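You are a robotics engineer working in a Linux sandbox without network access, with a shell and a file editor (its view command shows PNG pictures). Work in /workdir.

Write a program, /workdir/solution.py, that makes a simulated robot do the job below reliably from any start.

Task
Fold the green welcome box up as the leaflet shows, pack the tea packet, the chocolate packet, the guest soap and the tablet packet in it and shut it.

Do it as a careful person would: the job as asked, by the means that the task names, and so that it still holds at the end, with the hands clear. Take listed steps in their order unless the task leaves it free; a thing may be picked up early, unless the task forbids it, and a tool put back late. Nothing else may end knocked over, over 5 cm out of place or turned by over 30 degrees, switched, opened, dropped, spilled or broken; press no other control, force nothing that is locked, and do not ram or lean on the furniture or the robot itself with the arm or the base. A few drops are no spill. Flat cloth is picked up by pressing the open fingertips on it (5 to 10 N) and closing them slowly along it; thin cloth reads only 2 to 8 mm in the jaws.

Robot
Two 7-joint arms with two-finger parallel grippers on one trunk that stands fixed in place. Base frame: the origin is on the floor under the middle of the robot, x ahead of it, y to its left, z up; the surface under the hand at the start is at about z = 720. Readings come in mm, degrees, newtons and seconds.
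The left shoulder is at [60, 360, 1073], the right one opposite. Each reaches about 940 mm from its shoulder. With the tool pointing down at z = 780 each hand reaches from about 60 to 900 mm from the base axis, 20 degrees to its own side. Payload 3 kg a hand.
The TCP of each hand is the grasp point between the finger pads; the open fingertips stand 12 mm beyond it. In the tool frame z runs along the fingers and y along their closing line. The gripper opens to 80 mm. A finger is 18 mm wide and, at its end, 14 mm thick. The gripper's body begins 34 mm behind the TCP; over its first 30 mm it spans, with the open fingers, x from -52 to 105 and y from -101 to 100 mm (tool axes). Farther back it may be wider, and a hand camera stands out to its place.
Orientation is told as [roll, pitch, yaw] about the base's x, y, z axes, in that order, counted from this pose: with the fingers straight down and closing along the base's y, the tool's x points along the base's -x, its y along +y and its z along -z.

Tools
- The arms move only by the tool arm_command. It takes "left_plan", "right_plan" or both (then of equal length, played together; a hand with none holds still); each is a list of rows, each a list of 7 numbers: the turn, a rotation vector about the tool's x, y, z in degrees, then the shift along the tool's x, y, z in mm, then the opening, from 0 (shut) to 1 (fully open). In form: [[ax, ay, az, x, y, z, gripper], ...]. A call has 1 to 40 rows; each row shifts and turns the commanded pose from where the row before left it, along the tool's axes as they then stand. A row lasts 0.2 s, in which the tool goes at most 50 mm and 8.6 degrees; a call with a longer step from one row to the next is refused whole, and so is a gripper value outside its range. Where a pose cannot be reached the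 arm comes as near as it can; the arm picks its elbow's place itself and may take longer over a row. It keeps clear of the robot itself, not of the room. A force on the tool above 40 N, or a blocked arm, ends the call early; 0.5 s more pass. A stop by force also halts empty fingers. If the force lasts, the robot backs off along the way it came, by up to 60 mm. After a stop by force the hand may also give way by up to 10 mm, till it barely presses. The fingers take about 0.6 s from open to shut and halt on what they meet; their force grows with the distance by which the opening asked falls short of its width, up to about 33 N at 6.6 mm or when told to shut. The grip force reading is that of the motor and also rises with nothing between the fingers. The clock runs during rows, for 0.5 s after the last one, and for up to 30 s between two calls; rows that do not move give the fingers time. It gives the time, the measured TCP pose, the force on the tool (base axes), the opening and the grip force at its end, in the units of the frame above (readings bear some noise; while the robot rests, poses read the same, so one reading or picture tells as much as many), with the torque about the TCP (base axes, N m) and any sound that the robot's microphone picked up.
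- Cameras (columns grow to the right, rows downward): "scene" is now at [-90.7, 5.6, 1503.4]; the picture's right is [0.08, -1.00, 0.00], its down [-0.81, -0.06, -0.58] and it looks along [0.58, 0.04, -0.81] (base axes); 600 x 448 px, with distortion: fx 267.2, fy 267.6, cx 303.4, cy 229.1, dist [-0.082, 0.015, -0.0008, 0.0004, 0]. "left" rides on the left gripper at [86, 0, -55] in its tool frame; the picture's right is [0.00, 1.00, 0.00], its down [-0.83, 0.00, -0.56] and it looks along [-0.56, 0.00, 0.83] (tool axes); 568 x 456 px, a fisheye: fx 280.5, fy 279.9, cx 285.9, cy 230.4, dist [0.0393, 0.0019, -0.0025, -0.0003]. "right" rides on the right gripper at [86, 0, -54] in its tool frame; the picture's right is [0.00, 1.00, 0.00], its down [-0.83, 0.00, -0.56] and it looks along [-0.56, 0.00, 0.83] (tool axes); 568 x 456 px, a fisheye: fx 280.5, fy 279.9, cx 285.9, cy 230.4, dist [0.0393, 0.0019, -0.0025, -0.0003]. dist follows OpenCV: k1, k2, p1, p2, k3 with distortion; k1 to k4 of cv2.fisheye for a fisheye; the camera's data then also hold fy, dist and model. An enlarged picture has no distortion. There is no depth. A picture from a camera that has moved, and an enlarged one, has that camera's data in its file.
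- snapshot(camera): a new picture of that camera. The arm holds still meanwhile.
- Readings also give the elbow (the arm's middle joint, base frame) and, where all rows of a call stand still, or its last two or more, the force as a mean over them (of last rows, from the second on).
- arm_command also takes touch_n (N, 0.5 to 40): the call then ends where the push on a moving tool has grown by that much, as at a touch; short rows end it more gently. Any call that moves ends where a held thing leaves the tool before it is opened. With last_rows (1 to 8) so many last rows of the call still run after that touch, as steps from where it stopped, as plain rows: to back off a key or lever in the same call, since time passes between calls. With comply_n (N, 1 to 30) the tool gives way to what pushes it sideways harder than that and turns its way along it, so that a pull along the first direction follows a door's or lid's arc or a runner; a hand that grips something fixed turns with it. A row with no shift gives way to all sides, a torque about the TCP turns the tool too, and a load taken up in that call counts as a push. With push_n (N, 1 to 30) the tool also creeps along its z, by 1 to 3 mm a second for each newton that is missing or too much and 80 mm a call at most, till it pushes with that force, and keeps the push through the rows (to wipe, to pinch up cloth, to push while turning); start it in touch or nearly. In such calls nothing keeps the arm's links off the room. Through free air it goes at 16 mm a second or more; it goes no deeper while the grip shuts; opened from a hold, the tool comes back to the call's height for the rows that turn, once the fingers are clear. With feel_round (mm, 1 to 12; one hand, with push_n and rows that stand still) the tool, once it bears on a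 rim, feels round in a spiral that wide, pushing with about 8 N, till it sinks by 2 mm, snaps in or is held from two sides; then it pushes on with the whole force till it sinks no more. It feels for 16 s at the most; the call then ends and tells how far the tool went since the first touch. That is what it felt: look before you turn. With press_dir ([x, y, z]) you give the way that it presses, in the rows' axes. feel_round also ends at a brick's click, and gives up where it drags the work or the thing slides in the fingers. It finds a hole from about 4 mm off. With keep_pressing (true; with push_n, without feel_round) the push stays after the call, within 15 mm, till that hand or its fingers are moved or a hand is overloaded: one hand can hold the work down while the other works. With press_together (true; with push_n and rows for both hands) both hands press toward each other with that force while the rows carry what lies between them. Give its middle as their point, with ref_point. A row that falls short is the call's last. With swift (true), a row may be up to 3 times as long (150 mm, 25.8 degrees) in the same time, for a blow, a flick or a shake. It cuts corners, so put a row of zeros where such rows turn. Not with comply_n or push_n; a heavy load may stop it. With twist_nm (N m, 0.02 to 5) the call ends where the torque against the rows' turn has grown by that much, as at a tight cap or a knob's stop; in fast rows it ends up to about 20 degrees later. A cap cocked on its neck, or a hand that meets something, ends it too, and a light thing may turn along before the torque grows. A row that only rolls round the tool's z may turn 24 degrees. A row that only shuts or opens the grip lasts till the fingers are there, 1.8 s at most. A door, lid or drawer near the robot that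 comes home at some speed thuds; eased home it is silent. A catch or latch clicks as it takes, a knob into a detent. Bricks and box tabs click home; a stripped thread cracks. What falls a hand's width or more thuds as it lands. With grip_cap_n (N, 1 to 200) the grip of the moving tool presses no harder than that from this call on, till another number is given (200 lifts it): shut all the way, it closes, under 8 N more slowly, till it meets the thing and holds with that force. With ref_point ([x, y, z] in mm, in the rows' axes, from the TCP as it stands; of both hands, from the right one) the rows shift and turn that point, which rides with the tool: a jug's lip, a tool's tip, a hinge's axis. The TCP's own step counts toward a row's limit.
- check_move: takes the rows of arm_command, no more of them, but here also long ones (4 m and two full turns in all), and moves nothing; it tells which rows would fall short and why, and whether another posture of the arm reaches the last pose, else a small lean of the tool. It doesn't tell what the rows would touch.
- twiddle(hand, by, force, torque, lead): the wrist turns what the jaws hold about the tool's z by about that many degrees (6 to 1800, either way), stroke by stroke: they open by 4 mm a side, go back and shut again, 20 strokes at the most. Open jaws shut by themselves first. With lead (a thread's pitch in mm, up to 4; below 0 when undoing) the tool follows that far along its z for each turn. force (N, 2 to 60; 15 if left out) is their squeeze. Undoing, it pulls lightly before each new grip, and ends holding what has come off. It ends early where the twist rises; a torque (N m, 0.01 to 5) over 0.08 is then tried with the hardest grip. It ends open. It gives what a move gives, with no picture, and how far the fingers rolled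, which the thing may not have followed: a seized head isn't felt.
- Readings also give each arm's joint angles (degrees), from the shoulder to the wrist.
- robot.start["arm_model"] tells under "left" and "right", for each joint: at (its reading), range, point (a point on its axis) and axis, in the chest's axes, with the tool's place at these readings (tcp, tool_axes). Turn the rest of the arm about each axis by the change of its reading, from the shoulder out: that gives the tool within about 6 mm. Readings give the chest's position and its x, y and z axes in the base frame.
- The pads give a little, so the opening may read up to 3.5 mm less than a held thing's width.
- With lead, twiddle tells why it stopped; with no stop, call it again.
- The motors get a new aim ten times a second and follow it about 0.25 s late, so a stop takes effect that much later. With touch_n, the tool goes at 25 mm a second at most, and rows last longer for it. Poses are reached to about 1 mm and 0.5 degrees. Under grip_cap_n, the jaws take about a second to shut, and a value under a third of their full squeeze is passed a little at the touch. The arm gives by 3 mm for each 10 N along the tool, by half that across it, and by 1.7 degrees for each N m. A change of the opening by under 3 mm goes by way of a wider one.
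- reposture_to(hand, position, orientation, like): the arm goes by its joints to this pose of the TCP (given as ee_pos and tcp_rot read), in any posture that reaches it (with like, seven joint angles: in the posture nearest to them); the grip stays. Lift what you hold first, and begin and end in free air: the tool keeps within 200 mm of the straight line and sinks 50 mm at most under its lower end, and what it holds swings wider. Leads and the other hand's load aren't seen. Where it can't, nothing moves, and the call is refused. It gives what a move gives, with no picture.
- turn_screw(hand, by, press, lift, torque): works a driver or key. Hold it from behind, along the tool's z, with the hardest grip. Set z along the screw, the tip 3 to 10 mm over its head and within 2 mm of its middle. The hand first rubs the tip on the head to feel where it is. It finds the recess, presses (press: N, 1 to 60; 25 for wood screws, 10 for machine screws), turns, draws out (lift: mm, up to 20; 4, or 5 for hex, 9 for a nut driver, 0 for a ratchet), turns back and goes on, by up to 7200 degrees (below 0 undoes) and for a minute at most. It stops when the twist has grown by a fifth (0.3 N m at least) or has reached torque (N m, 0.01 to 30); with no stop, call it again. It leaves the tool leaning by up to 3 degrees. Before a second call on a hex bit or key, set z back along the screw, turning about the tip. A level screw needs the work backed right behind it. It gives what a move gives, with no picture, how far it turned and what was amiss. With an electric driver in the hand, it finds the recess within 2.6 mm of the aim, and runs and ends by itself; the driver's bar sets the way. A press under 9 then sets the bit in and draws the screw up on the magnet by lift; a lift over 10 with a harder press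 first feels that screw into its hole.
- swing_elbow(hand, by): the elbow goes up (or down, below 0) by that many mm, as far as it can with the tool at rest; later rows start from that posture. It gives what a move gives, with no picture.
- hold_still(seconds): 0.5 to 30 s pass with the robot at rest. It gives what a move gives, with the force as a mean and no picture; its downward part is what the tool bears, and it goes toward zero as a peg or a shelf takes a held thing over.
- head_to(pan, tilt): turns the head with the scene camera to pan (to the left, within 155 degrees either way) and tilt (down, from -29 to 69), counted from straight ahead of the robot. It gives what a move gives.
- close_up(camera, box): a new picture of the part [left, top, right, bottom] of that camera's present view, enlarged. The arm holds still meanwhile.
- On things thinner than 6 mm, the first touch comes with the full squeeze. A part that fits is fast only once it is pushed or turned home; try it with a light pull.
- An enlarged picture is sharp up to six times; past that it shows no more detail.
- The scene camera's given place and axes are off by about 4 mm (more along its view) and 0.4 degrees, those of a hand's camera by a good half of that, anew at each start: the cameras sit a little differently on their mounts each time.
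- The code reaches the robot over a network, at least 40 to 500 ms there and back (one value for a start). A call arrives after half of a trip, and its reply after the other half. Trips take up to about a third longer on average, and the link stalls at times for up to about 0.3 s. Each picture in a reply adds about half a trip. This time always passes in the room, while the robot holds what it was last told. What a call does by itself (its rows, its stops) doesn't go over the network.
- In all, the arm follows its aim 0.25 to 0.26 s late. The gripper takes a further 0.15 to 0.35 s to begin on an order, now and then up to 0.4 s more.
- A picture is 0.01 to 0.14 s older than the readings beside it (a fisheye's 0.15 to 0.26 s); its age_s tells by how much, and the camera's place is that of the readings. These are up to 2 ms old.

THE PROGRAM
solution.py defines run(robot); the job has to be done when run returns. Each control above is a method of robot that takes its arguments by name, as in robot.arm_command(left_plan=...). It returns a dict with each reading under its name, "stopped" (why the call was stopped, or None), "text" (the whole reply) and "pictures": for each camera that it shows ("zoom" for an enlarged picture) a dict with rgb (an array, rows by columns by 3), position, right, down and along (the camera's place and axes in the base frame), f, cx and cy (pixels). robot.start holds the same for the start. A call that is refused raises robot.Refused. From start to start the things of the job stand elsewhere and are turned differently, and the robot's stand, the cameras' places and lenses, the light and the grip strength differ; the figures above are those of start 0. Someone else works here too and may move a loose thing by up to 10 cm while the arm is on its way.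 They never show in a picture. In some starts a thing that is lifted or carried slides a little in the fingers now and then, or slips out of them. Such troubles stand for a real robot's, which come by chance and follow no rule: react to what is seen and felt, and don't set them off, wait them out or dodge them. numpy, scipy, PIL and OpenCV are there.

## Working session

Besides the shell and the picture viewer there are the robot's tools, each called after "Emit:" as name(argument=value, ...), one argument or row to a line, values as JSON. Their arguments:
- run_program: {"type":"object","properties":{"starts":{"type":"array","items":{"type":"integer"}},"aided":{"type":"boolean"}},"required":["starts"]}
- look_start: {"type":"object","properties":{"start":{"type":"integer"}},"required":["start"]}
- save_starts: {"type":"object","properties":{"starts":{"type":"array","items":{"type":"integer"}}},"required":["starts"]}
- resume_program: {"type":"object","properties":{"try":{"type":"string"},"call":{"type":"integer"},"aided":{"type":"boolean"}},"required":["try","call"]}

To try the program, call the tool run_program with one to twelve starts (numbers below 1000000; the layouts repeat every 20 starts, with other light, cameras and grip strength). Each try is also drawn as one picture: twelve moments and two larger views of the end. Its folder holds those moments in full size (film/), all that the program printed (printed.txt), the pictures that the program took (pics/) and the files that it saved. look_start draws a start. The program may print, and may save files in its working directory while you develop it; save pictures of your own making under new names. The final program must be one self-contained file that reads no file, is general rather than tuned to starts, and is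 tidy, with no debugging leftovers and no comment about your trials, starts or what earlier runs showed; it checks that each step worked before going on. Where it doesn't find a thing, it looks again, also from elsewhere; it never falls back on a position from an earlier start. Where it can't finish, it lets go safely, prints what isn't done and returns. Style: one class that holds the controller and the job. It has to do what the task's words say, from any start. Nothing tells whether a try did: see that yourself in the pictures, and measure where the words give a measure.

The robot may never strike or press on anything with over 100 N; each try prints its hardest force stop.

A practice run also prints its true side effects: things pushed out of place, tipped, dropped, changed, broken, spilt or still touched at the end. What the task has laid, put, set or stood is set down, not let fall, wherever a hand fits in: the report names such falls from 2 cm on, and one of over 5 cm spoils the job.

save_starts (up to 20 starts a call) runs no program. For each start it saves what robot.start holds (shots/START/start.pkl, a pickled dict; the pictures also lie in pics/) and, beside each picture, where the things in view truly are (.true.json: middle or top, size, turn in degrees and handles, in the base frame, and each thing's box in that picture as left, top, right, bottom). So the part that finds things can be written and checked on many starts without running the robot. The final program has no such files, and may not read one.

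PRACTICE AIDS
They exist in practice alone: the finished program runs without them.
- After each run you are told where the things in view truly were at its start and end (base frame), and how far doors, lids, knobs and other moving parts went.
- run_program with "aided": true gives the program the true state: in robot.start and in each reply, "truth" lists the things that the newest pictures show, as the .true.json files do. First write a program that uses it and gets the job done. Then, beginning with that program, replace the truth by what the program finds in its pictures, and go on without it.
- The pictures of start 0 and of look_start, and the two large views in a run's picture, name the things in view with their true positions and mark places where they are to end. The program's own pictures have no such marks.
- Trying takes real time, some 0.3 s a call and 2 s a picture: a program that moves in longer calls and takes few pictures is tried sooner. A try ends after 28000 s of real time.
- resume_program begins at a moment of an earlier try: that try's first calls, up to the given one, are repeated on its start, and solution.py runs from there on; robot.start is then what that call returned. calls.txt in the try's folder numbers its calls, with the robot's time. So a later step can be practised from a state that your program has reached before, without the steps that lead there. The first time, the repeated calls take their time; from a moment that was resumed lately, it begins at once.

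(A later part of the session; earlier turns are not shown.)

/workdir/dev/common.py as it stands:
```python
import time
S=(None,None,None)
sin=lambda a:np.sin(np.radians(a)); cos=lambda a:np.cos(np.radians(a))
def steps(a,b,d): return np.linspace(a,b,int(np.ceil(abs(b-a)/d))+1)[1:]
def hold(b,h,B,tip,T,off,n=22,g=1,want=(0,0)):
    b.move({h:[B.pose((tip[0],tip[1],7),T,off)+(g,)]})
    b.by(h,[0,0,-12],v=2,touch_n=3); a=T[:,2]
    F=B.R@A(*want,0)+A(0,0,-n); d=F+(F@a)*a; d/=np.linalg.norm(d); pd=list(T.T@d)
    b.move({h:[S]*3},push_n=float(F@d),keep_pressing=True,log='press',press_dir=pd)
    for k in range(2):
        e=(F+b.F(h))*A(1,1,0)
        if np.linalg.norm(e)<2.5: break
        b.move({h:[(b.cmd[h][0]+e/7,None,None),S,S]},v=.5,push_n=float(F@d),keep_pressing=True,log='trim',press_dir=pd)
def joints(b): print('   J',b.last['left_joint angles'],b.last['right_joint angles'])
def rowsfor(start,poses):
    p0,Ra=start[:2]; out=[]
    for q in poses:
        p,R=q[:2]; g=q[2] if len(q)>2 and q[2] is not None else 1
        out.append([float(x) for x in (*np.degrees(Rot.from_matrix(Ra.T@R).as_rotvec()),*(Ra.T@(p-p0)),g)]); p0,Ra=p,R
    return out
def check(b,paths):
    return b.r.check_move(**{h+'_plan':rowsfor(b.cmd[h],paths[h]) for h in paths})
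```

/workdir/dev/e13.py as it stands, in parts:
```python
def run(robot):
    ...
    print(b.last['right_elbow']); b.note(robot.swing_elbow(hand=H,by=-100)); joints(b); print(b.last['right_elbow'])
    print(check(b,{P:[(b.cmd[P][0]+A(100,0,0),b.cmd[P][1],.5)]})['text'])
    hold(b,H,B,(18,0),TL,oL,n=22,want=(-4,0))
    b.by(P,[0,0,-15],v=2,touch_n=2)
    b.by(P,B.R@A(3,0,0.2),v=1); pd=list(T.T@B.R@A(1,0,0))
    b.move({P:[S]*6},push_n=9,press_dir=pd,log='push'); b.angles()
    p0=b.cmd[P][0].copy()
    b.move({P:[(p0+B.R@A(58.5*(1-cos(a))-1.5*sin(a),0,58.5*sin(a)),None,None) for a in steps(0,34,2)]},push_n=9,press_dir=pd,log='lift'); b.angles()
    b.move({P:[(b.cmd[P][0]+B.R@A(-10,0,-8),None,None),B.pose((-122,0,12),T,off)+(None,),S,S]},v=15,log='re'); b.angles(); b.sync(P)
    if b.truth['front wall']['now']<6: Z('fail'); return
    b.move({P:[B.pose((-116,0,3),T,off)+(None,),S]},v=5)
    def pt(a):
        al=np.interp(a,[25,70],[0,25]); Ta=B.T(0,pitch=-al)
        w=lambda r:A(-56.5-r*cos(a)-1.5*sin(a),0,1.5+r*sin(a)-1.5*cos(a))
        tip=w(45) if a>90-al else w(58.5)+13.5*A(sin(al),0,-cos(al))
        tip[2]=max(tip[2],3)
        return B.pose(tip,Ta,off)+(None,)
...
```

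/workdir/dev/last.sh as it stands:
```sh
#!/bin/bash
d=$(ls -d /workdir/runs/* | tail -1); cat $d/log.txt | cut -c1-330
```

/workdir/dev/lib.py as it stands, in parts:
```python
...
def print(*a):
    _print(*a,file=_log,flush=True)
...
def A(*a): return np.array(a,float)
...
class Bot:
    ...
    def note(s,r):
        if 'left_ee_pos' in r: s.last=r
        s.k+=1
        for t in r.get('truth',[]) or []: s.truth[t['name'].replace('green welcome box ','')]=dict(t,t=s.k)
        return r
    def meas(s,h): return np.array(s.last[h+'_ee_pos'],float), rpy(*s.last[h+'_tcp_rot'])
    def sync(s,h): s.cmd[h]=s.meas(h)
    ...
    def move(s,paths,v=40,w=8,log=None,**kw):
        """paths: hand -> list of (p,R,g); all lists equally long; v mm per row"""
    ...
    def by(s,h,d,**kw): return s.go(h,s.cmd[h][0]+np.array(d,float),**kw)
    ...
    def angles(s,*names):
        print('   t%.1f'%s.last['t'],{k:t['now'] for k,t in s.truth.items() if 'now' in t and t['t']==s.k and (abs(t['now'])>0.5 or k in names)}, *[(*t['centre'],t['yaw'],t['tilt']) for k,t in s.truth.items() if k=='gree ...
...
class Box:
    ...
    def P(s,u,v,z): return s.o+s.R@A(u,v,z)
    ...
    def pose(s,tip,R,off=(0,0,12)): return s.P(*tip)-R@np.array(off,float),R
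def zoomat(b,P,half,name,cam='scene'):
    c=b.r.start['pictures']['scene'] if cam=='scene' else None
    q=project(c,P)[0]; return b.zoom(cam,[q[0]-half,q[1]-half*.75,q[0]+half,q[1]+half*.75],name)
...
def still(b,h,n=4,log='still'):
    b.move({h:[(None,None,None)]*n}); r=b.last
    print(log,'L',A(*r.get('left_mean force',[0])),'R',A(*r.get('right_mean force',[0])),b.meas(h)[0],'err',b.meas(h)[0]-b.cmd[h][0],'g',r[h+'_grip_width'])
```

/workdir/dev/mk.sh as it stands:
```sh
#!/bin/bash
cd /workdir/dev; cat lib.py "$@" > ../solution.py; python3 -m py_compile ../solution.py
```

```bash
cd /workdir/dev; cat >> common.py <<'E'
def press(b,h,B,n=22,want=(-4,0)):
    b.sync(h); T=b.cmd[h][1]; a=T[:,2]
    F=B.R@A(*want,0)+A(0,0,-n); d=F+(F@a)*a; d/=np.linalg.norm(d); pd=list(T.T@d)
    b.move({h:[S]*3},push_n=float(F@d),keep_pressing=True,log='press',press_dir=pd)
E
cat > e19.py <<'E'
def run(robot):
    b=Bot(robot); B=Box(365.04,24.62,1.42); H,P=Rr,L
    Z=lambda n:(zoomat(b,B.P(0,0,20),75,n))
    b.by(P,[-3,0,8],v=4)
    T=B.T(-90); off=(0,14,12); v=24; N=10
    b.move({P:[B.pose((-119,v,4),T,off)+(0,),S]}); b.sync(P); r=b.by(P,[0,0,-8],v=.8,touch_n=1.5); z0=b.meas(P)[0][2]
    press(b,H,B,26,(-5,0))
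    b.by(P,B.R@A(2,0,0.3),v=1); pd=list(T.T@B.R@A(1,0,0))
    b.move({P:[S]*5},push_n=N,press_dir=pd,log='push'); b.angles()
    p0=b.cmd[P][0].copy()
    b.move({P:[(p0+B.R@A(58.5*(1-cos(a)),0,58.5*sin(a)),None,None) for a in steps(0,24,3)]},push_n=N,press_dir=pd,log='lift'); b.angles(); print(b.F(H))
    b.move({P:[(p0+B.R@A(-3,0,8),None,None),(p0+B.R@A(-2,0,1),None,None),S]},v=8,log='re'); b.angles(); b.sync(P)
    b.move({P:[S]*4},push_n=8,press_dir=pd,log='push'); b.angles()
    p0=b.cmd[P][0].copy()
    b.move({P:[(p0+B.R@A(58.5*(cos(7)-cos(a)),0,58.5*(sin(a)-sin(7))),None,None) for a in steps(7,45,4)]},push_n=8,press_dir=pd,log='lift2'); b.angles(); print(b.F(H))
    T=B.T(0,pitch=1); off=(-9,0,12)
    b.move({P:[B.pose((-122,v,20),B.T(-90),(0,14,12))+(None,),B.pose((-120,0,10),T,off)+(.3,),S]},v=15,log='re'); b.angles(); b.sync(P)
    if b.truth['front wall']['now']<16: return
    def pt(a):
        al=np.interp(a,[25,70],[0,25]); Ta=B.T(0,pitch=-al)
        w=lambda r:A(-56.5-r*cos(a)-1.5*sin(a),0,1.5+r*sin(a)-1.5*cos(a))
        tip=w(45) if a>90-al else w(58.5)+13.5*A(sin(al),0,-cos(al))
        tip[2]=max(tip[2],3)
        return B.pose(tip,Ta,off)+(None,)
    a0=24
    for a,wait in ((65,0),(90,8),(107,0)):
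        b.move({P:[pt(t) for t in steps(a0,a,6)]},v=8,log=''); still(b,P,4,f'to{a}'); b.angles()
        if wait: b.note(robot.hold_still(seconds=wait)); still(b,P,4); b.angles()
        a0=a-35
        b.move({P:[pt(t) for t in steps(a,a0,11)]},v=10); b.angles()
    b.note(robot.hold_still(seconds=3)); b.angles(); joints(b)
E
./mk.sh common.py e19.py
```

```text
(no output)
```

Emit:
resume_program(
  try="026_start0",
  call=9,
  aided=true,
)

```text
start 0: the program ran to its end; ended at 38 s after 11 calls; force stops 0; side effects: wb box is still touched; picture: runs/033_start0/film.png
truly, at the start (base frame, mm): green welcome box middle [365.0, 25.0, 721.0], turned -89.0 degrees; tea packet middle [620.0, 201.0, 731.0], turned 140.0 degrees; green welcome box inside top [369.0, 25.0, 723.0], turned -89.0 degrees; chocolate packet middle [545.0, 311.0, 728.0], turned -176.0 degrees; guest soap middle [633.0, -224.0, 729.0], turned -53.0 degrees; tablet packet middle [533.0, -238.0, 729.0], turned 161.0 degrees; green welcome box right lid wing middle [539.0, -80.0, 721.0], turned to 0.0 degrees (shut 90.0, open 0.0); green welcome box right back ear middle [453.0, -93.0, 721.0], turned to 0.0 degrees (shut 90.0, open 0.0); welcome box leaflet middle [800.0, -64.0, 853.0], turned -91.0 degrees; green welcome box right inner wall middle [370.0, -169.0, 721.0], turned to 0.0 degrees (shut 90.0, open 0.0); green welcome box left back ear middle [447.0, 147.0, 721.0], turned to 0.0 degrees (shut 90.0, open 0.0); green welcome box right wall top middle [369.0, -136.0, 721.0], turned to 0.0 degrees (shut 90.0, open 0.0); green welcome box left lid wing middle [533.0, 138.0, 721.0], turned to 0.0 degrees (shut 90.0, open 0.0); green welcome box left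 inner wall middle [360.0, 218.0, 721.0], turned to 0.0 degrees (shut 90.0, open 0.0); green welcome box left wall top middle [361.0, 185.0, 721.0], turned to 0.0 degrees (shut 90.0, open 0.0); green welcome box right outer wall middle [368.0, -103.0, 721.0], turned to -0.0 degrees (shut 90.0, open 0.0)
truly, at the end (base frame, mm): green welcome box middle [365.0, 25.0, 721.0], turned -89.0 degrees; green welcome box inside top [369.0, 25.0, 723.0], turned -89.0 degrees; guest soap middle [633.0, -224.0, 729.0], turned -53.0 degrees; tablet packet middle [533.0, -238.0, 729.0], turned 161.0 degrees; green welcome box front wall middle [280.0, 23.0, 724.0], turned to 5.2 degrees (shut 90.0, open 0.0); green welcome box back wall middle [452.0, 27.0, 721.0], turned to 0.0 degrees (shut 90.0, open 0.0); green welcome box right front ear middle [284.0, -97.0, 724.0], turned to 0.0 degrees (shut 90.0, open 0.0); green welcome box left outer wall middle [363.0, 153.0, 721.0], turned to 0.0 degrees (shut 90.0, open 0.0); green welcome box right outer wall middle [368.0, -103.0, 721.0], turned to 0.0 degrees (shut 90.0, open 0.0); green welcome box left front ear middle [278.0, 143.0, 724.0], turned to 0.0 degrees (shut 90.0, open 0.0); green welcome box left back ear middle [447.0, 147.0, 722.0], turned to 0.0 degrees (shut 90.0, open 0.0); green welcome box right back ear middle [453.0, -93.0, 722.0], turned to 0.0 degrees (shut 90.0, open 0.0); green welcome box lid middle [536.0, 29.0, 722.0], turned to -0.0 degrees (shut 90.0, open 0.0); green welcome box left wall top middle [362.0, 186.0, 722.0], turned to -0.0 degrees (shut 90.0, open 0.0); green welcome box right wall top middle [369.0, -136.0, 722.0], turned to -0.0 degrees (shut 90.0, open 0.0); green welcome box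 left inner wall middle [361.0, 218.0, 722.0], turned to -0.0 degrees (shut 90.0, open 0.0)
truly, parts that move: green welcome box right lid wing turns from 90 (shut) to 0 (open) degrees: 0 at the start, 0 to 0 on the way, 0 at the end; green welcome box right back ear turns from 90 (shut) to 0 (open) degrees: 0 at the start, 0 to 0 on the way, 0 at the end; green welcome box right inner wall turns from 90 (shut) to 0 (open) degrees: 0 at the start, 0 to 0 on the way, 0 at the end; green welcome box left back ear turns from 90 (shut) to 0 (open) degrees: 0 at the start, 0 to 0 on the way, 0 at the end; green welcome box right wall top turns from 90 (shut) to 0 (open) degrees: 0 at the start, 0 to 0 on the way, -0 at the end; green welcome box left lid wing turns from 90 (shut) to 0 (open) degrees: 0 at the start, 0 to 0 on the way, 0 at the end; green welcome box left inner wall turns from 90 (shut) to 0 (open) degrees: 0 at the start, 0 to 0 on the way, -0 at the end; green welcome box left wall top turns from 90 (shut) to 0 (open) degrees: 0 at the start, 0 to 0 on the way, -0 at the end
```

```bash
cd /workdir/dev; ./last.sh
```

```text
t22.6  l [232.4  46.  732.4] err[0. 0. 0.] 0.0d F[ 0.3 -0.4  0.4] g0.0 stopped in row 7 (left hand): F changed by as much as was asked; the c
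t23.9 press r [379.1  25.3 737.3] err[0. 0. 0.] 0.0d F[ 2.5 -3.  25.7] g79.8 
t26.8 push l [236.4  46.1 732.8] err[0. 0. 0.] 0.0d F[-7.8  0.   1.4] g0.0 
   t26.8 {} (365.0, 25.0, 721.0, -89.0, 0)
t29.0 lift l [241.1  46.6 755. ] err[0. 0. 0.] 0.0d F[-7.5  0.1 -0.8] g0.0 
   t29.0 {'front wall': 22.2} (365.0, 25.0, 721.0, -89.0, 0)
[ 3.7 -3.5 26. ]
t30.6 re l [236.6  45.9 735.9] err[ 2.2 -0.2  2.1] 0.5d F[-2.6 -1.7  1. ] g0.0 
   t30.6 {'front wall': 1.7} (365.0, 25.0, 721.0, -89.0, 0)
t32.1 push l [236.9  45.9 735.4] err[0. 0. 0.] 0.0d F[-7.5  0.   0.9] g0.0 
   t32.1 {'front wall': 1.1} (365.0, 25.0, 721.0, -89.0, 0)
t34.7 lift2 l [253.   46.5 769. ] err[0. 0. 0.] 0.0d F[0.  0.5 0.1] g0.0 
   t34.7 {'front wall': 5.2} (365.0, 25.0, 721.0, -89.0, 0)
[ 3.2 -2.5 25.5]
t38.4 re l [236.8  21.1 743.2] err[ 0.5 -0.3  1. ] 0.3d F[-0.2 -0.4  0.2] g24.1 
   t38.4 {'front wall': 5.2} (365.0, 25.0, 721.0, -89.0, 0)
```

```bash
cd /workdir/dev; python3 - <<'E'
s=open('e19.py').read()
s=s.replace("b.move({P:[(p0+B.R@A(-3,0,8),None,None),(p0+B.R@A(-2,0,1),None,None),S]},v=8,log='re'); b.angles(); b.sync(P)",
"""b.move({P:[(p0+B.R@A(-7,0,12),None,None),S]},v=8,log='back'); b.angles(); b.sync(P)
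    b.move({P:[(p0+B.R@A(-4,0,1.5),None,None),(p0+B.R@A(-1,0,1.5),None,None),S]},v=8,log='re'); b.angles(); b.sync(P)""")
s=s.replace("b.angles(); b.sync(P)\n    if b.truth","b.angles(); b.sync(P)\n    if b.truth").replace("B.pose((-122,v,20)","B.pose((-126,v,22)").replace("B.pose((-120,0,10)","B.pose((-122,0,12)")
open('e19.py','w').write(s)
E
./mk.sh common.py e19.py
```

```text
(no output)
```

Emit:
resume_program(
  try="026_start0",
  call=9,
  aided=true,
)

```text
start 0: the program ran to its end; ended at 40 s after 12 calls; force stops 0; side effects: wb box is still touched; picture: runs/034_start0/film.png
truly, at the start (base frame, mm): green welcome box middle [365.0, 25.0, 721.0], turned -89.0 degrees; tea packet middle [620.0, 201.0, 731.0], turned 140.0 degrees; green welcome box inside top [369.0, 25.0, 723.0], turned -89.0 degrees; chocolate packet middle [545.0, 311.0, 728.0], turned -176.0 degrees; guest soap middle [633.0, -224.0, 729.0], turned -53.0 degrees; tablet packet middle [533.0, -238.0, 729.0], turned 161.0 degrees; green welcome box right lid wing middle [539.0, -80.0, 721.0], turned to 0.0 degrees (shut 90.0, open 0.0); green welcome box right back ear middle [453.0, -93.0, 721.0], turned to 0.0 degrees (shut 90.0, open 0.0); welcome box leaflet middle [800.0, -64.0, 853.0], turned -91.0 degrees; green welcome box right inner wall middle [370.0, -169.0, 721.0], turned to 0.0 degrees (shut 90.0, open 0.0); green welcome box left back ear middle [447.0, 147.0, 721.0], turned to 0.0 degrees (shut 90.0, open 0.0); green welcome box right wall top middle [369.0, -136.0, 721.0], turned to 0.0 degrees (shut 90.0, open 0.0); green welcome box left lid wing middle [533.0, 138.0, 721.0], turned to 0.0 degrees (shut 90.0, open 0.0); green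 welcome box left inner wall middle [360.0, 218.0, 721.0], turned to 0.0 degrees (shut 90.0, open 0.0); green welcome box left wall top middle [361.0, 185.0, 721.0], turned to 0.0 degrees (shut 90.0, open 0.0); green welcome box right outer wall middle [368.0, -103.0, 721.0], turned to -0.0 degrees (shut 90.0, open 0.0)
truly, at the end (base frame, mm): green welcome box middle [365.0, 25.0, 721.0], turned -89.0 degrees; green welcome box inside top [369.0, 25.0, 723.0], turned -89.0 degrees; guest soap middle [633.0, -224.0, 729.0], turned -53.0 degrees; tablet packet middle [533.0, -238.0, 729.0], turned 161.0 degrees; green welcome box front wall middle [281.0, 23.0, 729.0], turned to 15.7 degrees (shut 90.0, open 0.0); green welcome box back wall middle [452.0, 27.0, 721.0], turned to 0.0 degrees (shut 90.0, open 0.0); green welcome box right front ear middle [285.0, -97.0, 729.0], turned to 0.0 degrees (shut 90.0, open 0.0); green welcome box left front ear middle [279.0, 143.0, 729.0], turned to 0.0 degrees (shut 90.0, open 0.0); green welcome box left outer wall middle [363.0, 153.0, 721.0], turned to 0.0 degrees (shut 90.0, open 0.0); green welcome box right outer wall middle [368.0, -103.0, 721.0], turned to 0.0 degrees (shut 90.0, open 0.0); green welcome box left back ear middle [447.0, 147.0, 722.0], turned to 0.0 degrees (shut 90.0, open 0.0); green welcome box right back ear middle [453.0, -93.0, 722.0], turned to 0.0 degrees (shut 90.0, open 0.0); green welcome box lid middle [536.0, 29.0, 722.0], turned to -0.0 degrees (shut 90.0, open 0.0); green welcome box left wall top middle [362.0, 186.0, 722.0], turned to -0.0 degrees (shut 90.0, open 0.0); green welcome box right wall top middle [369.0, -136.0, 722.0], turned to -0.0 degrees (shut 90.0, open 0.0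); green welcome box left inner wall middle [361.0, 218.0, 722.0], turned to -0.0 degrees (shut 90.0, open 0.0)
truly, parts that move: green welcome box right lid wing turns from 90 (shut) to 0 (open) degrees: 0 at the start, 0 to 0 on the way, 0 at the end; green welcome box right back ear turns from 90 (shut) to 0 (open) degrees: 0 at the start, 0 to 0 on the way, 0 at the end; green welcome box right inner wall turns from 90 (shut) to 0 (open) degrees: 0 at the start, 0 to 0 on the way, 0 at the end; green welcome box left back ear turns from 90 (shut) to 0 (open) degrees: 0 at the start, 0 to 0 on the way, 0 at the end; green welcome box right wall top turns from 90 (shut) to 0 (open) degrees: 0 at the start, 0 to 0 on the way, -0 at the end; green welcome box left lid wing turns from 90 (shut) to 0 (open) degrees: 0 at the start, 0 to 0 on the way, 0 at the end; green welcome box left inner wall turns from 90 (shut) to 0 (open) degrees: 0 at the start, 0 to 0 on the way, -0 at the end; green welcome box left wall top turns from 90 (shut) to 0 (open) degrees: 0 at the start, 0 to 0 on the way, -0 at the end
```

```bash
cd /workdir/dev; ./last.sh
```

```text
t22.6  l [232.4  46.  732.4] err[0. 0. 0.] 0.0d F[ 0.3 -0.4  0.4] g0.0 stopped in row 7 (left hand): F changed by as much as was asked; the c
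t23.9 press r [379.1  25.3 737.3] err[0. 0. 0.] 0.0d F[ 2.5 -3.  25.7] g79.8 
t26.8 push l [236.4  46.1 732.8] err[0. 0. 0.] 0.0d F[-7.8  0.   1.4] g0.0 
   t26.8 {} (365.0, 25.0, 721.0, -89.0, 0)
t29.0 lift l [241.1  46.6 755. ] err[0. 0. 0.] 0.0d F[-7.5  0.1 -0.8] g0.0 
   t29.0 {'front wall': 22.2} (365.0, 25.0, 721.0, -89.0, 0)
[ 3.7 -3.5 26. ]
t30.2 back l [232.7  46.2 746.2] err[3.3 0.3 1.4] 0.1d F[ 0.1 -1.1  0.7] g0.0 
   t30.2 {'front wall': 4.9} (365.0, 25.0, 721.0, -89.0, 0)
t31.7 re l [235.4  45.2 734.3] err[-0.  -0.9  0. ] 0.0d F[-0.3  0.2 -0.5] g0.0 
   t31.7 {'front wall': 4.9} (365.0, 25.0, 721.0, -89.0, 0)
t33.1 push l [236.9  45.6 734.4] err[0. 0. 0.] 0.0d F[-7.3 -0.5  1.3] g0.0 
   t33.1 {'front wall': 5.0} (365.0, 25.0, 721.0, -89.0, 0)
t35.8 lift2 l [250.7  45.8 767.8] err[0. 0. 0.] 0.0d F[-4.1 -2.3 -1.4] g0.0 
   t35.8 {'front wall': 40.9} (365.0, 25.0, 721.0, -89.0, 0)
[ 2.8 -2.6 25.4]
t39.5 re l [236.7  21.7 745.3] err[2.4 0.3 1.1] 0.4d F[-0.1  0.  -0.4] g24.1 
   t39.5 {'front wall': 15.7} (365.0, 25.0, 721.0, -89.0, 0)
```

```bash
cd /workdir/dev; tail -3 ../runs/034_start0/calls.txt; cat > e20.py <<'E'
def run(robot):
    b=Bot(robot); B=Box(365.04,24.62,1.42); H,P=Rr,L
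    off=(-9,0,12)
    def pt(a):
        al=np.interp(a,[15,60],[0,25]); Ta=B.T(0,pitch=-al)
        w=lambda r:A(-56.5-r*cos(a)-1.5*sin(a),0,1.5+r*sin(a)-1.5*cos(a))
        tip=w(45) if a>90-al else w(58.5)+13.5*A(sin(al),0,-cos(al))
        tip[2]=max(tip[2],3)
        return B.pose(tip,Ta,off)+(None,)
    b.move({P:[B.pose((-118,0,4),B.T(0),off)+(None,)]},v=8)
    a0=15
    for a,wait,back in ((65,0,20),(90,8,40),(110,0,45),(125,0,50)):
        r=b.move({P:[pt(t) for t in steps(a0,a,6)]},v=8,log=''); still(b,P,4,f'to{a}'); b.angles()
        if r['stopped']: break
        if wait: b.note(robot.hold_still(seconds=wait)); still(b,P,4); b.angles()
        a0=back
        b.move({P:[pt(t) for t in steps(a,a0,11)]},v=10); still(b,P,3); b.angles()
    b.note(robot.hold_still(seconds=3)); b.angles(); joints(b)
E
./mk.sh common.py e20.py
```

```text
19 33.1 s arm_command
20 35.8 s arm_command
21 39.5 s arm_command
```

Emit:
resume_program(
  try="034_start0",
  call=21,
  aided=true,
)

```text
start 0: the program ran to its end; ended at 85 s after 20 calls; force stops 0; side effects: wb box is still touched; picture: runs/035_start0/film.png
truly, at the start (base frame, mm): green welcome box middle [365.0, 25.0, 721.0], turned -89.0 degrees; tea packet middle [620.0, 201.0, 731.0], turned 140.0 degrees; green welcome box inside top [369.0, 25.0, 723.0], turned -89.0 degrees; chocolate packet middle [545.0, 311.0, 728.0], turned -176.0 degrees; guest soap middle [633.0, -224.0, 729.0], turned -53.0 degrees; tablet packet middle [533.0, -238.0, 729.0], turned 161.0 degrees; green welcome box right lid wing middle [539.0, -80.0, 721.0], turned to 0.0 degrees (shut 90.0, open 0.0); green welcome box right back ear middle [453.0, -93.0, 721.0], turned to 0.0 degrees (shut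 90.0, open 0.0); welcome box leaflet middle [800.0, -64.0, 853.0], turned -91.0 degrees; green welcome box right inner wall middle [370.0, -169.0, 721.0], turned to 0.0 degrees (shut 90.0, open 0.0); green welcome box left back ear middle [447.0, 147.0, 721.0], turned to 0.0 degrees (shut 90.0, open 0.0); green welcome box right wall top middle [369.0, -136.0, 721.0], turned to 0.0 degrees (shut 90.0, open 0.0); green welcome box left lid wing middle [533.0, 138.0, 721.0], turned to 0.0 degrees (shut 90.0, open 0.0); green welcome box left inner wall middle [360.0, 218.0, 721.0], turned to 0.0 degrees (shut 90.0, open 0.0); green welcome box left wall top middle [361.0, 185.0, 721.0], turned to 0.0 degrees (shut 90.0, open 0.0); green welcome box right outer wall middle [368.0, -103.0, 721.0], turned to -0.0 degrees (shut 90.0, open 0.0)
truly, at the end (base frame, mm): green welcome box middle [366.0, 25.0, 721.0], turned -89.0 degrees; tea packet middle [620.0, 201.0, 731.0], turned 140.0 degrees; green welcome box inside top [370.0, 25.0, 723.0], turned -89.0 degrees; guest soap middle [633.0, -224.0, 729.0], turned -53.0 degrees; tablet packet middle [533.0, -238.0, 729.0], turned 161.0 degrees; green welcome box front wall middle [297.0, 24.0, 748.0], turned to 66.4 degrees (shut 90.0, open 0.0); green welcome box back wall middle [452.0, 27.0, 721.0], turned to 0.0 degrees (shut 90.0, open 0.0); green welcome box right front ear middle [301.0, -96.0, 747.0], turned to 0.0 degrees (shut 90.0, open 0.0); green welcome box left front ear middle [295.0, 144.0, 747.0], turned to 0.0 degrees (shut 90.0, open 0.0); green welcome box left outer wall middle [363.0, 153.0, 721.0], turned to 0.0 degrees (shut 90.0, open 0.0); green welcome box right outer wall middle [368.0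, -103.0, 722.0], turned to 0.0 degrees (shut 90.0, open 0.0); green welcome box left back ear middle [448.0, 147.0, 722.0], turned to 0.0 degrees (shut 90.0, open 0.0); green welcome box right back ear middle [453.0, -93.0, 722.0], turned to 0.0 degrees (shut 90.0, open 0.0); green welcome box lid middle [536.0, 29.0, 722.0], turned to -0.0 degrees (shut 90.0, open 0.0); green welcome box left wall top middle [362.0, 186.0, 722.0], turned to -0.0 degrees (shut 90.0, open 0.0); green welcome box right wall top middle [369.0, -135.0, 722.0], turned to -0.0 degrees (shut 90.0, open 0.0)
truly, parts that move: green welcome box right lid wing turns from 90 (shut) to 0 (open) degrees: 0 at the start, 0 to 0 on the way, 0 at the end; green welcome box right back ear turns from 90 (shut) to 0 (open) degrees: 0 at the start, 0 to 0 on the way, 0 at the end; green welcome box right inner wall turns from 90 (shut) to 0 (open) degrees: 0 at the start, 0 to 0 on the way, 0 at the end; green welcome box left back ear turns from 90 (shut) to 0 (open) degrees: 0 at the start, 0 to 0 on the way, 0 at the end; green welcome box right wall top turns from 90 (shut) to 0 (open) degrees: 0 at the start, 0 to 0 on the way, -0 at the end; green welcome box left lid wing turns from 90 (shut) to 0 (open) degrees: 0 at the start, 0 to 0 on the way, 0 at the end; green welcome box left inner wall turns from 90 (shut) to 0 (open) degrees: 0 at the start, 0 to 0 on the way, -0 at the end; green welcome box left wall top turns from 90 (shut) to 0 (open) degrees: 0 at the start, 0 to 0 on the way, -0 at the end
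```

```bash
cd /workdir/dev; ./last.sh
```

```text
t42.7  l [273.   21.6 769.7] err[-2.  -0.8  1. ] 0.3d F[-3.9 -1.4 -0.8] g24.1 
to65 L [-4.  -1.3 -0.3] R [ 2.4 -1.9 28.1] [273.1  21.7 769.8] err [-1.9 -0.7  1.1] g 24.1
   t44.1 {'front wall': 63.2} (366.0, 25.0, 721.0, -89.0, 0)
still L [-0.1 -0.1  0. ] R [ 2.3 -1.2 25.7] [243.8  19.8 738. ] err [-0.4 -1.8 -0.2] g 24.1
   t47.0 {'front wall': 31.4} (366.0, 25.0, 721.0, -89.0, 0)
t50.1  l [292.2  22.6 773.9] err[-1.6 -0.3  0.3] 0.3d F[-5.1  0.3  0.3] g24.1 
to90 L [-3.8  0.1 -0.2] R [ 2.1 -1.9 28.2] [292.2  22.6 773.9] err [-1.6 -0.3  0.3] g 24.1
   t51.5 {'front wall': 87.0} (366.0, 25.0, 721.0, -89.0, 0)
still L [-3.6  0.2  0. ] R [ 2.  -1.6 28. ] [292.3  22.6 773.9] err [-1.5 -0.3  0.3] g 24.1
   t61.6 {'front wall': 87.1} (366.0, 25.0, 721.0, -89.0, 0)
still L [-0.1  0.  -0.1] R [ 2.2 -1.8 27.2] [253.3  21.5 754.3] err [-1.1 -0.4 -0. ] g 24.1
   t64.8 {'front wall': 50.1} (366.0, 25.0, 721.0, -89.0, 0)
t67.8  l [307.9  22.3 772.2] err[-1.4 -0.9  0.8] 0.2d F[-3.9 -0.9  0.5] g24.1 
to110 L [-3.5  0.2  0.3] R [ 2.1 -1.8 28. ] [308.   22.3 772.3] err [-1.3 -0.9  0.9] g 24.1
   t69.3 {'front wall': 107.3} (366.0, 25.0, 721.0, -89.0, 0)
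still L [ 0.1 -0.1  0.2] R [ 2.6 -1.2 25.8] [256.7  22.4 757.5] err [-1.3  0.4 -0.3] g 24.1
   t72.7 {'front wall': 57.7} (366.0, 25.0, 721.0, -89.0, 0)
t76.2  l [318.7  22.7 766.7] err[-1.2 -0.8  0.4] 0.2d F[-3.1  0.   1.3] g24.1 
to125 L [-3.3 -0.2  1.4] R [ 2.2 -2.  28.1] [318.7  22.7 766.7] err [-1.2 -0.8  0.4] g 24.1
   t77.7 {'front wall': 122.6} (366.0, 25.0, 721.0, -89.0, 0)
still L [-0.3 -0.   0.2] R [ 2.2 -1.2 25.4] [262.1  21.5 761.2] err [ 0.3 -0.6  0.3] g 24.1
   t81.2 {'front wall': 66.4} (366.0, 25.0, 721.0, -89.0, 0)
   t84.8 {'front wall': 66.4} (366.0, 25.0, 721.0, -89.0, 0)
   J [111.4, 30.1, -41.3, 157.6, -3.8, -5.7, 80.1] [-12.8, 62.3, 55.7, 118.9, -48.1, 51.9, -107.7]
```

```bash
cd /workdir/dev; tail -1 ../runs/035_start0/calls.txt; cat > e21.py <<'E'
def run(robot):
    b=Bot(robot); B=Box(365.9,24.62,1.42); H,P=Rr,L
    off=(-9,0,12)
    b.by(H,[0,0,40]); b.sync(H)
    TH=B.T(yaw=90,roll=15); oH=(9,0,12)
    b.move({H:[B.pose((40,-120,120),B.T(yaw=150,pitch=15),oH)+(1,),B.pose((0,-180,30),TH,oH)+(1,)]},log='hgo'); b.sync(H); joints(b)
    hold(b,H,B,(0,-180),TH,oH,n=24,want=(-2,0))
    def pt(a,v=-40):
        al=np.interp(a,[15,60,120,170],[0,25,25,10]); Ta=B.T(0,pitch=-al)
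        w=lambda r:A(-56.5-r*cos(a)-1.5*sin(a),v,1.5+r*sin(a)-1.5*cos(a))
        tip=w(45) if a>90-al else w(58.5)+13.5*A(sin(al),0,-cos(al))
        tip[2]=max(tip[2],3)
        if a>180-al: tip[2]+=18*sin(a-180+al)
        return B.pose(tip,Ta,off)+(0,)
    a0=50
    b.move({P:[pt(a0)]},v=15); b.sync(P)
    for a,wait,back in ((145,0,65),(163,0,75),(163,15,75),(176,0,80)):
        r=b.move({P:[pt(t) for t in steps(a0,a,8)]},v=8,log='',touch_n=None) if 0 else b.move({P:[pt(t) for t in steps(a0,a,8)]},v=8,log='')
        still(b,P,3,f'to{a}'); b.angles()
        if r['stopped']: break
        if wait: b.note(robot.hold_still(seconds=wait)); still(b,P,3); b.angles()
        a0=back
        b.move({P:[pt(t) for t in steps(a,a0,11)]},v=10); still(b,P,3); b.angles()
    b.note(robot.hold_still(seconds=15)); b.angles(); joints(b)
E
./mk.sh common.py e21.py
```

```text
41 84.8 s hold_still
```

Emit:
resume_program(
  try="035_start0",
  call=41,
  aided=true,
)

```text
start 0: the program ran to its end; ended at 124 s after 15 calls; force stops 1, the hardest at 42 N; side effects: wb box front is still touched; wb box right inner is still touched; picture: runs/036_start0/film.png
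truly, at the start (base frame, mm): green welcome box middle [365.0, 25.0, 721.0], turned -89.0 degrees; tea packet middle [620.0, 201.0, 731.0], turned 140.0 degrees; green welcome box inside top [369.0, 25.0, 723.0], turned -89.0 degrees; chocolate packet middle [545.0, 311.0, 728.0], turned -176.0 degrees; guest soap middle [633.0, -224.0, 729.0], turned -53.0 degrees; tablet packet middle [533.0, -238.0, 729.0], turned 161.0 degrees; green welcome box right lid wing middle [539.0, -80.0, 721.0], turned to 0.0 degrees (shut 90.0, open 0.0); green welcome box right back ear middle [453.0, -93.0, 721.0], turned to 0.0 degrees (shut 90.0, open 0.0); welcome box leaflet middle [800.0, -64.0, 853.0], turned -91.0 degrees; green welcome box right inner wall middle [370.0, -169.0, 721.0], turned to 0.0 degrees (shut 90.0, open 0.0); green welcome box left back ear middle [447.0, 147.0, 721.0], turned to 0.0 degrees (shut 90.0, open 0.0); green welcome box right wall top middle [369.0, -136.0, 721.0], turned to 0.0 degrees (shut 90.0, open 0.0); green welcome box left lid wing middle [533.0, 138.0, 721.0], turned to 0.0 degrees (shut 90.0, open 0.0); green welcome box left inner wall middle [360.0, 218.0, 721.0], turned to 0.0 degrees (shut 90.0, open 0.0); green welcome box left wall top middle [361.0, 185.0, 721.0], turned to 0.0 degrees (shut 90.0, open 0.0); green welcome box right outer wall middle [368.0, -103.0, 721.0], turned to -0.0 degrees (shut 90.0, open 0.0)
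truly, at the end (base frame, mm): green welcome box middle [374.0, 24.0, 721.0], turned -91.0 degrees; tea packet middle [620.0, 201.0, 731.0], turned 140.0 degrees; green welcome box inside top [378.0, 24.0, 723.0], turned -91.0 degrees; chocolate packet middle [545.0, 311.0, 728.0], turned -176.0 degrees; guest soap middle [633.0, -224.0, 729.0], turned -53.0 degrees; tablet packet middle [533.0, -238.0, 729.0], turned 161.0 degrees; green welcome box right wall top middle [372.0, -137.0, 721.0], turned to -0.2 degrees (shut 90.0, open 0.0); green welcome box right inner wall middle [372.0, -169.0, 721.0], turned to 0.3 degrees (shut 90.0, open 0.0); green welcome box front wall middle [339.0, 24.0, 741.0], turned to 138.6 degrees (shut 90.0, open 0.0); green welcome box right outer wall middle [372.0, -104.0, 722.0], turned to 0.0 degrees (shut 90.0, open 0.0); green welcome box right front ear middle [335.0, -95.0, 742.0], turned to -6.3 degrees (shut 90.0, open 0.0); green welcome box right back ear middle [457.0, -97.0, 722.0], turned to 0.0 degrees (shut 90.0, open 0.0); green welcome box back wall middle [460.0, 23.0, 722.0], turned to 0.0 degrees (shut 90.0, open 0.0); green welcome box left front ear middle [338.0, 144.0, 742.0], turned to -6.3 degrees (shut 90.0, open 0.0); green welcome box left outer wall middle [375.0, 152.0, 722.0], turned to 0.2 degrees (shut 90.0, open 0.0); green welcome box right lid wing middle [544.0, -87.0, 722.0], turned to 0.0 degrees (shut 90.0, open 0.0)
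truly, parts that move: green welcome box right lid wing turns from 90 (shut) to 0 (open) degrees: 0 at the start, 0 to 0 on the way, 0 at the end; green welcome box right back ear turns from 90 (shut) to 0 (open) degrees: 0 at the start, 0 to 0 on the way, 0 at the end; green welcome box right inner wall turns from 90 (shut) to 0 (open) degrees: 0 at the start, 0 to 0.9 on the way, 0.3 at the end; green welcome box left back ear turns from 90 (shut) to 0 (open) degrees: 0 at the start, 0 to 0.2 on the way, 0.2 at the end; green welcome box right wall top turns from 90 (shut) to 0 (open) degrees: 0 at the start, -0.8 to 0 on the way, -0.2 at the end; green welcome box left lid wing turns from 90 (shut) to 0 (open) degrees: 0 at the start, 0 to 0 on the way, 0 at the end; green welcome box left inner wall turns from 90 (shut) to 0 (open) degrees: 0 at the start, 0 to 0 on the way, 0 at the end; green welcome box left wall top turns from 90 (shut) to 0 (open) degrees: 0 at the start, 0 to 0.1 on the way, 0.1 at the end
```

```bash
cd /workdir/dev; ./last.sh
```

```text
t88.2 hgo r [ 371.6 -149.1  765.9] err[1.4 0.6 2. ] 0.2d F[-0.1 -0.2  0.1] g79.8 
   J [111.1, 30.0, -41.2, 157.6, -4.1, -5.8, 80.2] [-10.4, 25.8, 25.4, 157.3, -45.6, -5.6, -33.2]
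t90.4  r [ 370.4 -149.8  737.3] err[0. 0. 0.] 0.0d F[-0.1 -0.2  1.3] g79.8 stopped in row 3 (right hand): F changed by as much as was asked; the 
t91.6 press r [ 370.4 -149.7  736.8] err[0. 0. 0.] 0.0d F[-3.2 -3.2 22.1] g79.8 
t93.0 trim r [ 370.3 -150.   736.4] err[0. 0. 0.] 0.0d F[-1.  -2.7 25.7] g79.8 
t94.5 trim r [ 370.3 -150.   736.5] err[0. 0. 0.] 0.0d F[ 1.6  0.1 24.5] g79.8 
t98.8  l [331.2 -17.4 760.5] err[-3.  -1.2  3.2] 0.5d F[-7.8  2.   7.2] g0.0 
to145 L [-6.4  1.4  7. ] R [ 2.3 -0.5 24. ] [332.2 -17.2 759.6] err [-2.  -1.   2.3] g 0.0
   t100.0 {'front wall': 140.4, 'right front ear': -7.5, 'left front ear': -7.5, 'right wall top': -0.8, 'right inner wall': 0.9} (367.0, 25.0, 721.0, -89.0, 0)
still L [-0.   0.1  0. ] R [ 2.1 -0.5 24.3] [276.5 -18.3 769.6] err [-0.3 -0.7  0.9] g 0.0
   t103.5 {'front wall': 75.9, 'right front ear': -0.7, 'left front ear': -0.7, 'right wall top': -0.8, 'right inner wall': 0.9} (367.0, 25.0, 722.0, -89.0, 0)
t107.0  l [336.6 -17.1 760.1] err[0. 0. 0.] 0.0d F[-2.1 -2.1  3.2] g2.8 stopped in row 13 (left hand): F passed its limit at 42 N (the reading stops so far: 1, the hardest at 42 N
t108.2  l [335.8 -17.8 760.3] err[-0.8 -0.7  0.2] 0.2d F[-0.8 -0.2  5.2] g0.3  stops so far: 1, the hardest at 42 N
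to163 L [-0.8 -0.9  5.7] R [ 0.9 -0.1  4.6] [335.8 -17.8 760.3] err [-0.8 -0.7  0.2] g 0.3
   t108.2 {'front wall': 138.6, 'right front ear': -6.3, 'left front ear': -6.3} (374.0, 24.0, 721.0, -91.0, 0)
   t123.9 {'front wall': 138.6, 'right front ear': -6.3, 'left front ear': -6.3} (374.0, 24.0, 721.0, -91.0, 0)
   J [80.0, 28.3, -22.6, 144.8, -6.3, 2.0, 68.1] [3.3, 30.2, 12.7, 155.3, -43.5, -11.6, -33.4]
```

```bash
cd /workdir/dev; tail -1 ../runs/036_start0/calls.txt; cat > e22.py <<'E'
def run(robot):
    b=Bot(robot); B=Box(374,24,-1); H,P=Rr,L
    off=(-9,0,12)
    press(b,H,B,24,(-2,0))
    def pt(a,v=-40):
        al=np.interp(a,[15,60,120,170],[0,25,25,10]); Ta=B.T(0,pitch=-al)
        w=lambda r:A(-56.5-r*cos(a)-1.5*sin(a),v,1.5+r*sin(a)-1.5*cos(a))
        tip=w(45) if a>90-al else w(58.5)+13.5*A(sin(al),0,-cos(al))
        tip[2]=max(tip[2],3)
        if a>180-al: tip[2]+=18*sin(a-180+al)
        return B.pose(tip,Ta,off)+(0,)
    b.move({P:[pt(t) for t in steps(138,66,11)]},v=10); still(b,P,3); b.angles(); b.sync(P)
    b.note(robot.hold_still(seconds=10)); b.angles()
    a0=66
    for a,wait,back in ((139,30,72),(139,60,76)):
        r=b.move({P:[pt(t) for t in steps(a0,a,8)]},v=8,log='')
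        still(b,P,3,f'to{a}'); b.angles()
        if r['stopped']: break
        for k in range(wait//30): b.note(robot.hold_still(seconds=30)); still(b,P,3); b.angles()
        a0=back
        b.move({P:[pt(t) for t in steps(a,a0,11)]},v=10); still(b,P,3); b.angles()
    b.note(robot.hold_still(seconds=15)); b.angles(); joints(b)
E
./mk.sh common.py e22.py
```

```text
56 123.9 s hold_still
```

Emit:
resume_program(
  try="036_start0",
  call=56,
  aided=true,
)

```text
start 0: the program ran to its end; ended at 264 s after 19 calls; force stops 1, the hardest at 46 N; side effects: wb box right inner is still touched; picture: runs/037_start0/film.png
truly, at the start (base frame, mm): green welcome box middle [365.0, 25.0, 721.0], turned -89.0 degrees; tea packet middle [620.0, 201.0, 731.0], turned 140.0 degrees; green welcome box inside top [369.0, 25.0, 723.0], turned -89.0 degrees; chocolate packet middle [545.0, 311.0, 728.0], turned -176.0 degrees; guest soap middle [633.0, -224.0, 729.0], turned -53.0 degrees; tablet packet middle [533.0, -238.0, 729.0], turned 161.0 degrees; green welcome box right lid wing middle [539.0, -80.0, 721.0], turned to 0.0 degrees (shut 90.0, open 0.0); green welcome box right back ear middle [453.0, -93.0, 721.0], turned to 0.0 degrees (shut 90.0, open 0.0); welcome box leaflet middle [800.0, -64.0, 853.0], turned -91.0 degrees; green welcome box right inner wall middle [370.0, -169.0, 721.0], turned to 0.0 degrees (shut 90.0, open 0.0); green welcome box left back ear middle [447.0, 147.0, 721.0], turned to 0.0 degrees (shut 90.0, open 0.0); green welcome box right wall top middle [369.0, -136.0, 721.0], turned to 0.0 degrees (shut 90.0, open 0.0); green welcome box left lid wing middle [533.0, 138.0, 721.0], turned to 0.0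 degrees (shut 90.0, open 0.0); green welcome box left inner wall middle [360.0, 218.0, 721.0], turned to 0.0 degrees (shut 90.0, open 0.0); green welcome box left wall top middle [361.0, 185.0, 721.0], turned to 0.0 degrees (shut 90.0, open 0.0); green welcome box right outer wall middle [368.0, -103.0, 721.0], turned to -0.0 degrees (shut 90.0, open 0.0)
truly, at the end (base frame, mm): green welcome box middle [376.0, 23.0, 722.0], turned -91.0 degrees; tea packet middle [620.0, 201.0, 731.0], turned 140.0 degrees; green welcome box inside top [380.0, 23.0, 723.0], turned -91.0 degrees; chocolate packet middle [545.0, 311.0, 728.0], turned -176.0 degrees; guest soap middle [633.0, -224.0, 729.0], turned -53.0 degrees; tablet packet middle [533.0, -238.0, 729.0], turned 161.0 degrees; green welcome box right wall top middle [374.0, -138.0, 721.0], turned to -0.8 degrees (shut 90.0, open 0.0); green welcome box right inner wall middle [373.0, -170.0, 721.0], turned to 0.9 degrees (shut 90.0, open 0.0); green welcome box right outer wall middle [374.0, -105.0, 722.0], turned to -0.0 degrees (shut 90.0, open 0.0); green welcome box front wall middle [314.0, 24.0, 750.0], turned to 79.6 degrees (shut 90.0, open 0.0); green welcome box right front ear middle [312.0, -96.0, 749.0], turned to -1.2 degrees (shut 90.0, open 0.0); green welcome box right back ear middle [459.0, -98.0, 722.0], turned to 0.1 degrees (shut 90.0, open 0.0); green welcome box left front ear middle [315.0, 144.0, 749.0], turned to -1.2 degrees (shut 90.0, open 0.0); green welcome box back wall middle [462.0, 22.0, 722.0], turned to -0.0 degrees (shut 90.0, open 0.0); green welcome box right lid wing middle [546.0, -87.0, 722.0], turned to 0.1 degrees (shut 90.0, open 0.0); green welcome box left outer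 wall middle [377.0, 151.0, 722.0], turned to 0.0 degrees (shut 90.0, open 0.0)
truly, parts that move: green welcome box right lid wing turns from 90 (shut) to 0 (open) degrees: 0 at the start, 0 to 0.1 on the way, 0.1 at the end; green welcome box right back ear turns from 90 (shut) to 0 (open) degrees: 0 at the start, 0 to 0.1 on the way, 0.1 at the end; green welcome box right inner wall turns from 90 (shut) to 0 (open) degrees: 0 at the start, 0 to 0.9 on the way, 0.9 at the end; green welcome box left back ear turns from 90 (shut) to 0 (open) degrees: 0 at the start, 0 to 0.3 on the way, 0.2 at the end; green welcome box right wall top turns from 90 (shut) to 0 (open) degrees: 0 at the start, -0.8 to 0 on the way, -0.8 at the end; green welcome box left lid wing turns from 90 (shut) to 0 (open) degrees: 0 at the start, 0 to 0 on the way, 0 at the end; green welcome box left inner wall turns from 90 (shut) to 0 (open) degrees: 0 at the start, 0 to 0 on the way, -0 at the end; green welcome box left wall top turns from 90 (shut) to 0 (open) degrees: 0 at the start, 0 to 0 on the way, 0 at the end
```

```bash
cd /workdir/dev; ./last.sh
```

```text
t124.8 press r [ 371.5 -150.2  736.6] err[0. 0. 0.] 0.0d F[-2.2 -3.5 24. ] g79.7  stops so far: 1, the hardest at 46 N
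t127.1  l [284.1 -14.5 767. ] err[ 0.2 -0.1 -2.1] 0.4d F[ 0.2 -0.5  1. ] g0.0  stops so far: 1, the hardest at 46 N
t128.3  l [284.1 -14.7 767.1] err[ 0.2 -0.3 -2. ] 0.5d F[ 0.   0.3 -0.3] g0.0  stops so far: 1, the hardest at 46 N
still L [-0.2 -0.   0.2] R [-1.9 -4.5 23.8] [284.1 -14.7 767.1] err [ 0.2 -0.3 -2. ] g 0.0
   t128.3 {'right wall top': -0.8, 'right inner wall': 0.9, 'front wall': 79.6, 'right front ear': -1.0, 'left front ear': -1.0} (374.0, 23.0, 722.0, -90.0, 0)
   t138.9 {'right wall top': -0.8, 'right inner wall': 0.9, 'front wall': 79.6, 'right front ear': -1.0, 'left front ear': -1.0} (374.0, 23.0, 722.0, -90.0, 0)
t141.6  l [335.4 -14.3 761.3] err[-1.9  1.1  0.8] 0.3d F[-4.4 -0.4  2.7] g0.0  stops so far: 1, the hardest at 46 N
t142.8  l [335.5 -14.3 761.3] err[-1.8  1.1  0.8] 0.3d F[-4.   0.6  2.9] g0.0  stops so far: 1, the hardest at 46 N
to139 L [-3.3  0.1  3. ] R [-1.3 -3.6 23.7] [335.5 -14.3 761.3] err [-1.8  1.1  0.8] g 0.0
   t142.8 {'right wall top': -0.8, 'right inner wall': 0.9, 'front wall': 136.1, 'right front ear': -2.1, 'left front ear': -2.1} (374.0, 23.0, 721.0, -90.0, 0)
t174.8  l [335.9 -14.2 761.3] err[-1.4  1.2  0.8] 0.3d F[-2.2  0.4  1.7] g0.0  stops so far: 1, the hardest at 46 N
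still L [-2.   0.3  2.8] R [-1.2 -3.  23.5] [335.9 -14.2 761.3] err [-1.4  1.2  0.8] g 0.0
   t174.8 {'right wall top': -0.8, 'right inner wall': 0.9, 'front wall': 136.1, 'right front ear': -2.1, 'left front ear': -2.2} (375.0, 23.0, 721.0, -91.0, 0)
t176.9  l [287.9 -13.2 770.9] err[-0.4  1.3 -0. ] 0.3d F[-0.4  0.2  0.7] g0.0  stops so far: 1, the hardest at 46 N
t178.1  l [287.8 -13.4 771. ] err[-0.5  1.1  0.1] 0.3d F[0.2 0.3 0.2] g0.0  stops so far: 1, the hardest at 46 N
still L [ 0.1  0.1 -0. ] R [-1.1 -3.1 23.8] [287.8 -13.4 771. ] err [-0.5  1.1  0.1] g 0.0
   t178.1 {'right wall top': -0.8, 'right inner wall': 0.9, 'front wall': 79.6, 'right front ear': -1.3, 'left front ear': -1.3} (375.0, 23.0, 722.0, -91.0, 0)
t180.6  l [336.1 -15.3 761.4] err[-1.2  0.1  0.9] 0.3d F[-4.8  0.   2.1] g0.0  stops so far: 1, the hardest at 46 N
t181.8  l [336.3 -15.3 761.2] err[-1.   0.1  0.7] 0.3d F[-3.2  0.2  2.7] g0.0  stops so far: 1, the hardest at 46 N
to139 L [-3.8  0.2  2.6] R [-1.  -2.9 23.5] [336.3 -15.3 761.2] err [-1.   0.1  0.7] g 0.0
   t181.8 {'right wall top': -0.8, 'right inner wall': 0.9, 'front wall': 136.3, 'right front ear': -2.3, 'left front ear': -2.3} (375.0, 23.0, 721.0, -91.0, 0)
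t213.7  l [336.4 -15.2 761.1] err[-0.9  0.2  0.6] 0.3d F[-2.5 -0.4  2.5] g0.0  stops so far: 1, the hardest at 46 N
still L [-2.6  0.4  3. ] R [-0.6 -2.7 23.2] [336.4 -15.2 761.1] err [-0.9  0.2  0.6] g 0.0
   t213.7 {'right wall top': -0.8, 'right inner wall': 0.9, 'front wall': 136.4, 'right front ear': -2.4, 'left front ear': -2.4} (376.0, 23.0, 721.0, -91.0, 0)
t245.6  l [336.6 -15.2 761.1] err[-0.7  0.2  0.6] 0.3d F[-2.1  0.7  2.4] g0.0  stops so far: 1, the hardest at 46 N
still L [-2.1  0.5  2.7] R [-0.7 -2.3 23.4] [336.6 -15.2 761.1] err [-0.7  0.2  0.6] g 0.0
   t245.6 {'right wall top': -0.8, 'right inner wall': 0.9, 'front wall': 136.3, 'right front ear': -2.4, 'left front ear': -2.4} (376.0, 23.0, 722.0, -91.0, 0)
t247.4  l [291.5 -13.6 772.5] err[0.3 1.  0.6] 0.1d F[ 0.3 -0.2  0. ] g0.0  stops so far: 1, the hardest at 46 N
t248.7  l [291.3 -13.6 772.5] err[0.1 1.  0.6] 0.2d F[ 0.4  0.2 -0.1] g0.0  stops so far: 1, the hardest at 46 N
still L [ 0.1  0.1 -0.1] R [-0.3 -2.5 23.5] [291.3 -13.6 772.5] err [0.1 1.  0.6] g 0.0
   t248.7 {'right wall top': -0.8, 'right inner wall': 0.9, 'front wall': 79.6, 'right front ear': -1.3, 'left front ear': -1.3} (376.0, 23.0, 722.0, -91.0, 0)
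   t264.3 {'right wall top': -0.8, 'right inner wall': 0.9, 'front wall': 79.6, 'right front ear': -1.2, 'left front ear': -1.2} (376.0, 23.0, 722.0, -91.0, 0)
   J [116.1, 35.0, -45.7, 152.0, -0.5, -4.5, 76.8] [3.5, 30.3, 12.6, 155.0, -44.1, -11.4, -32.7]
```

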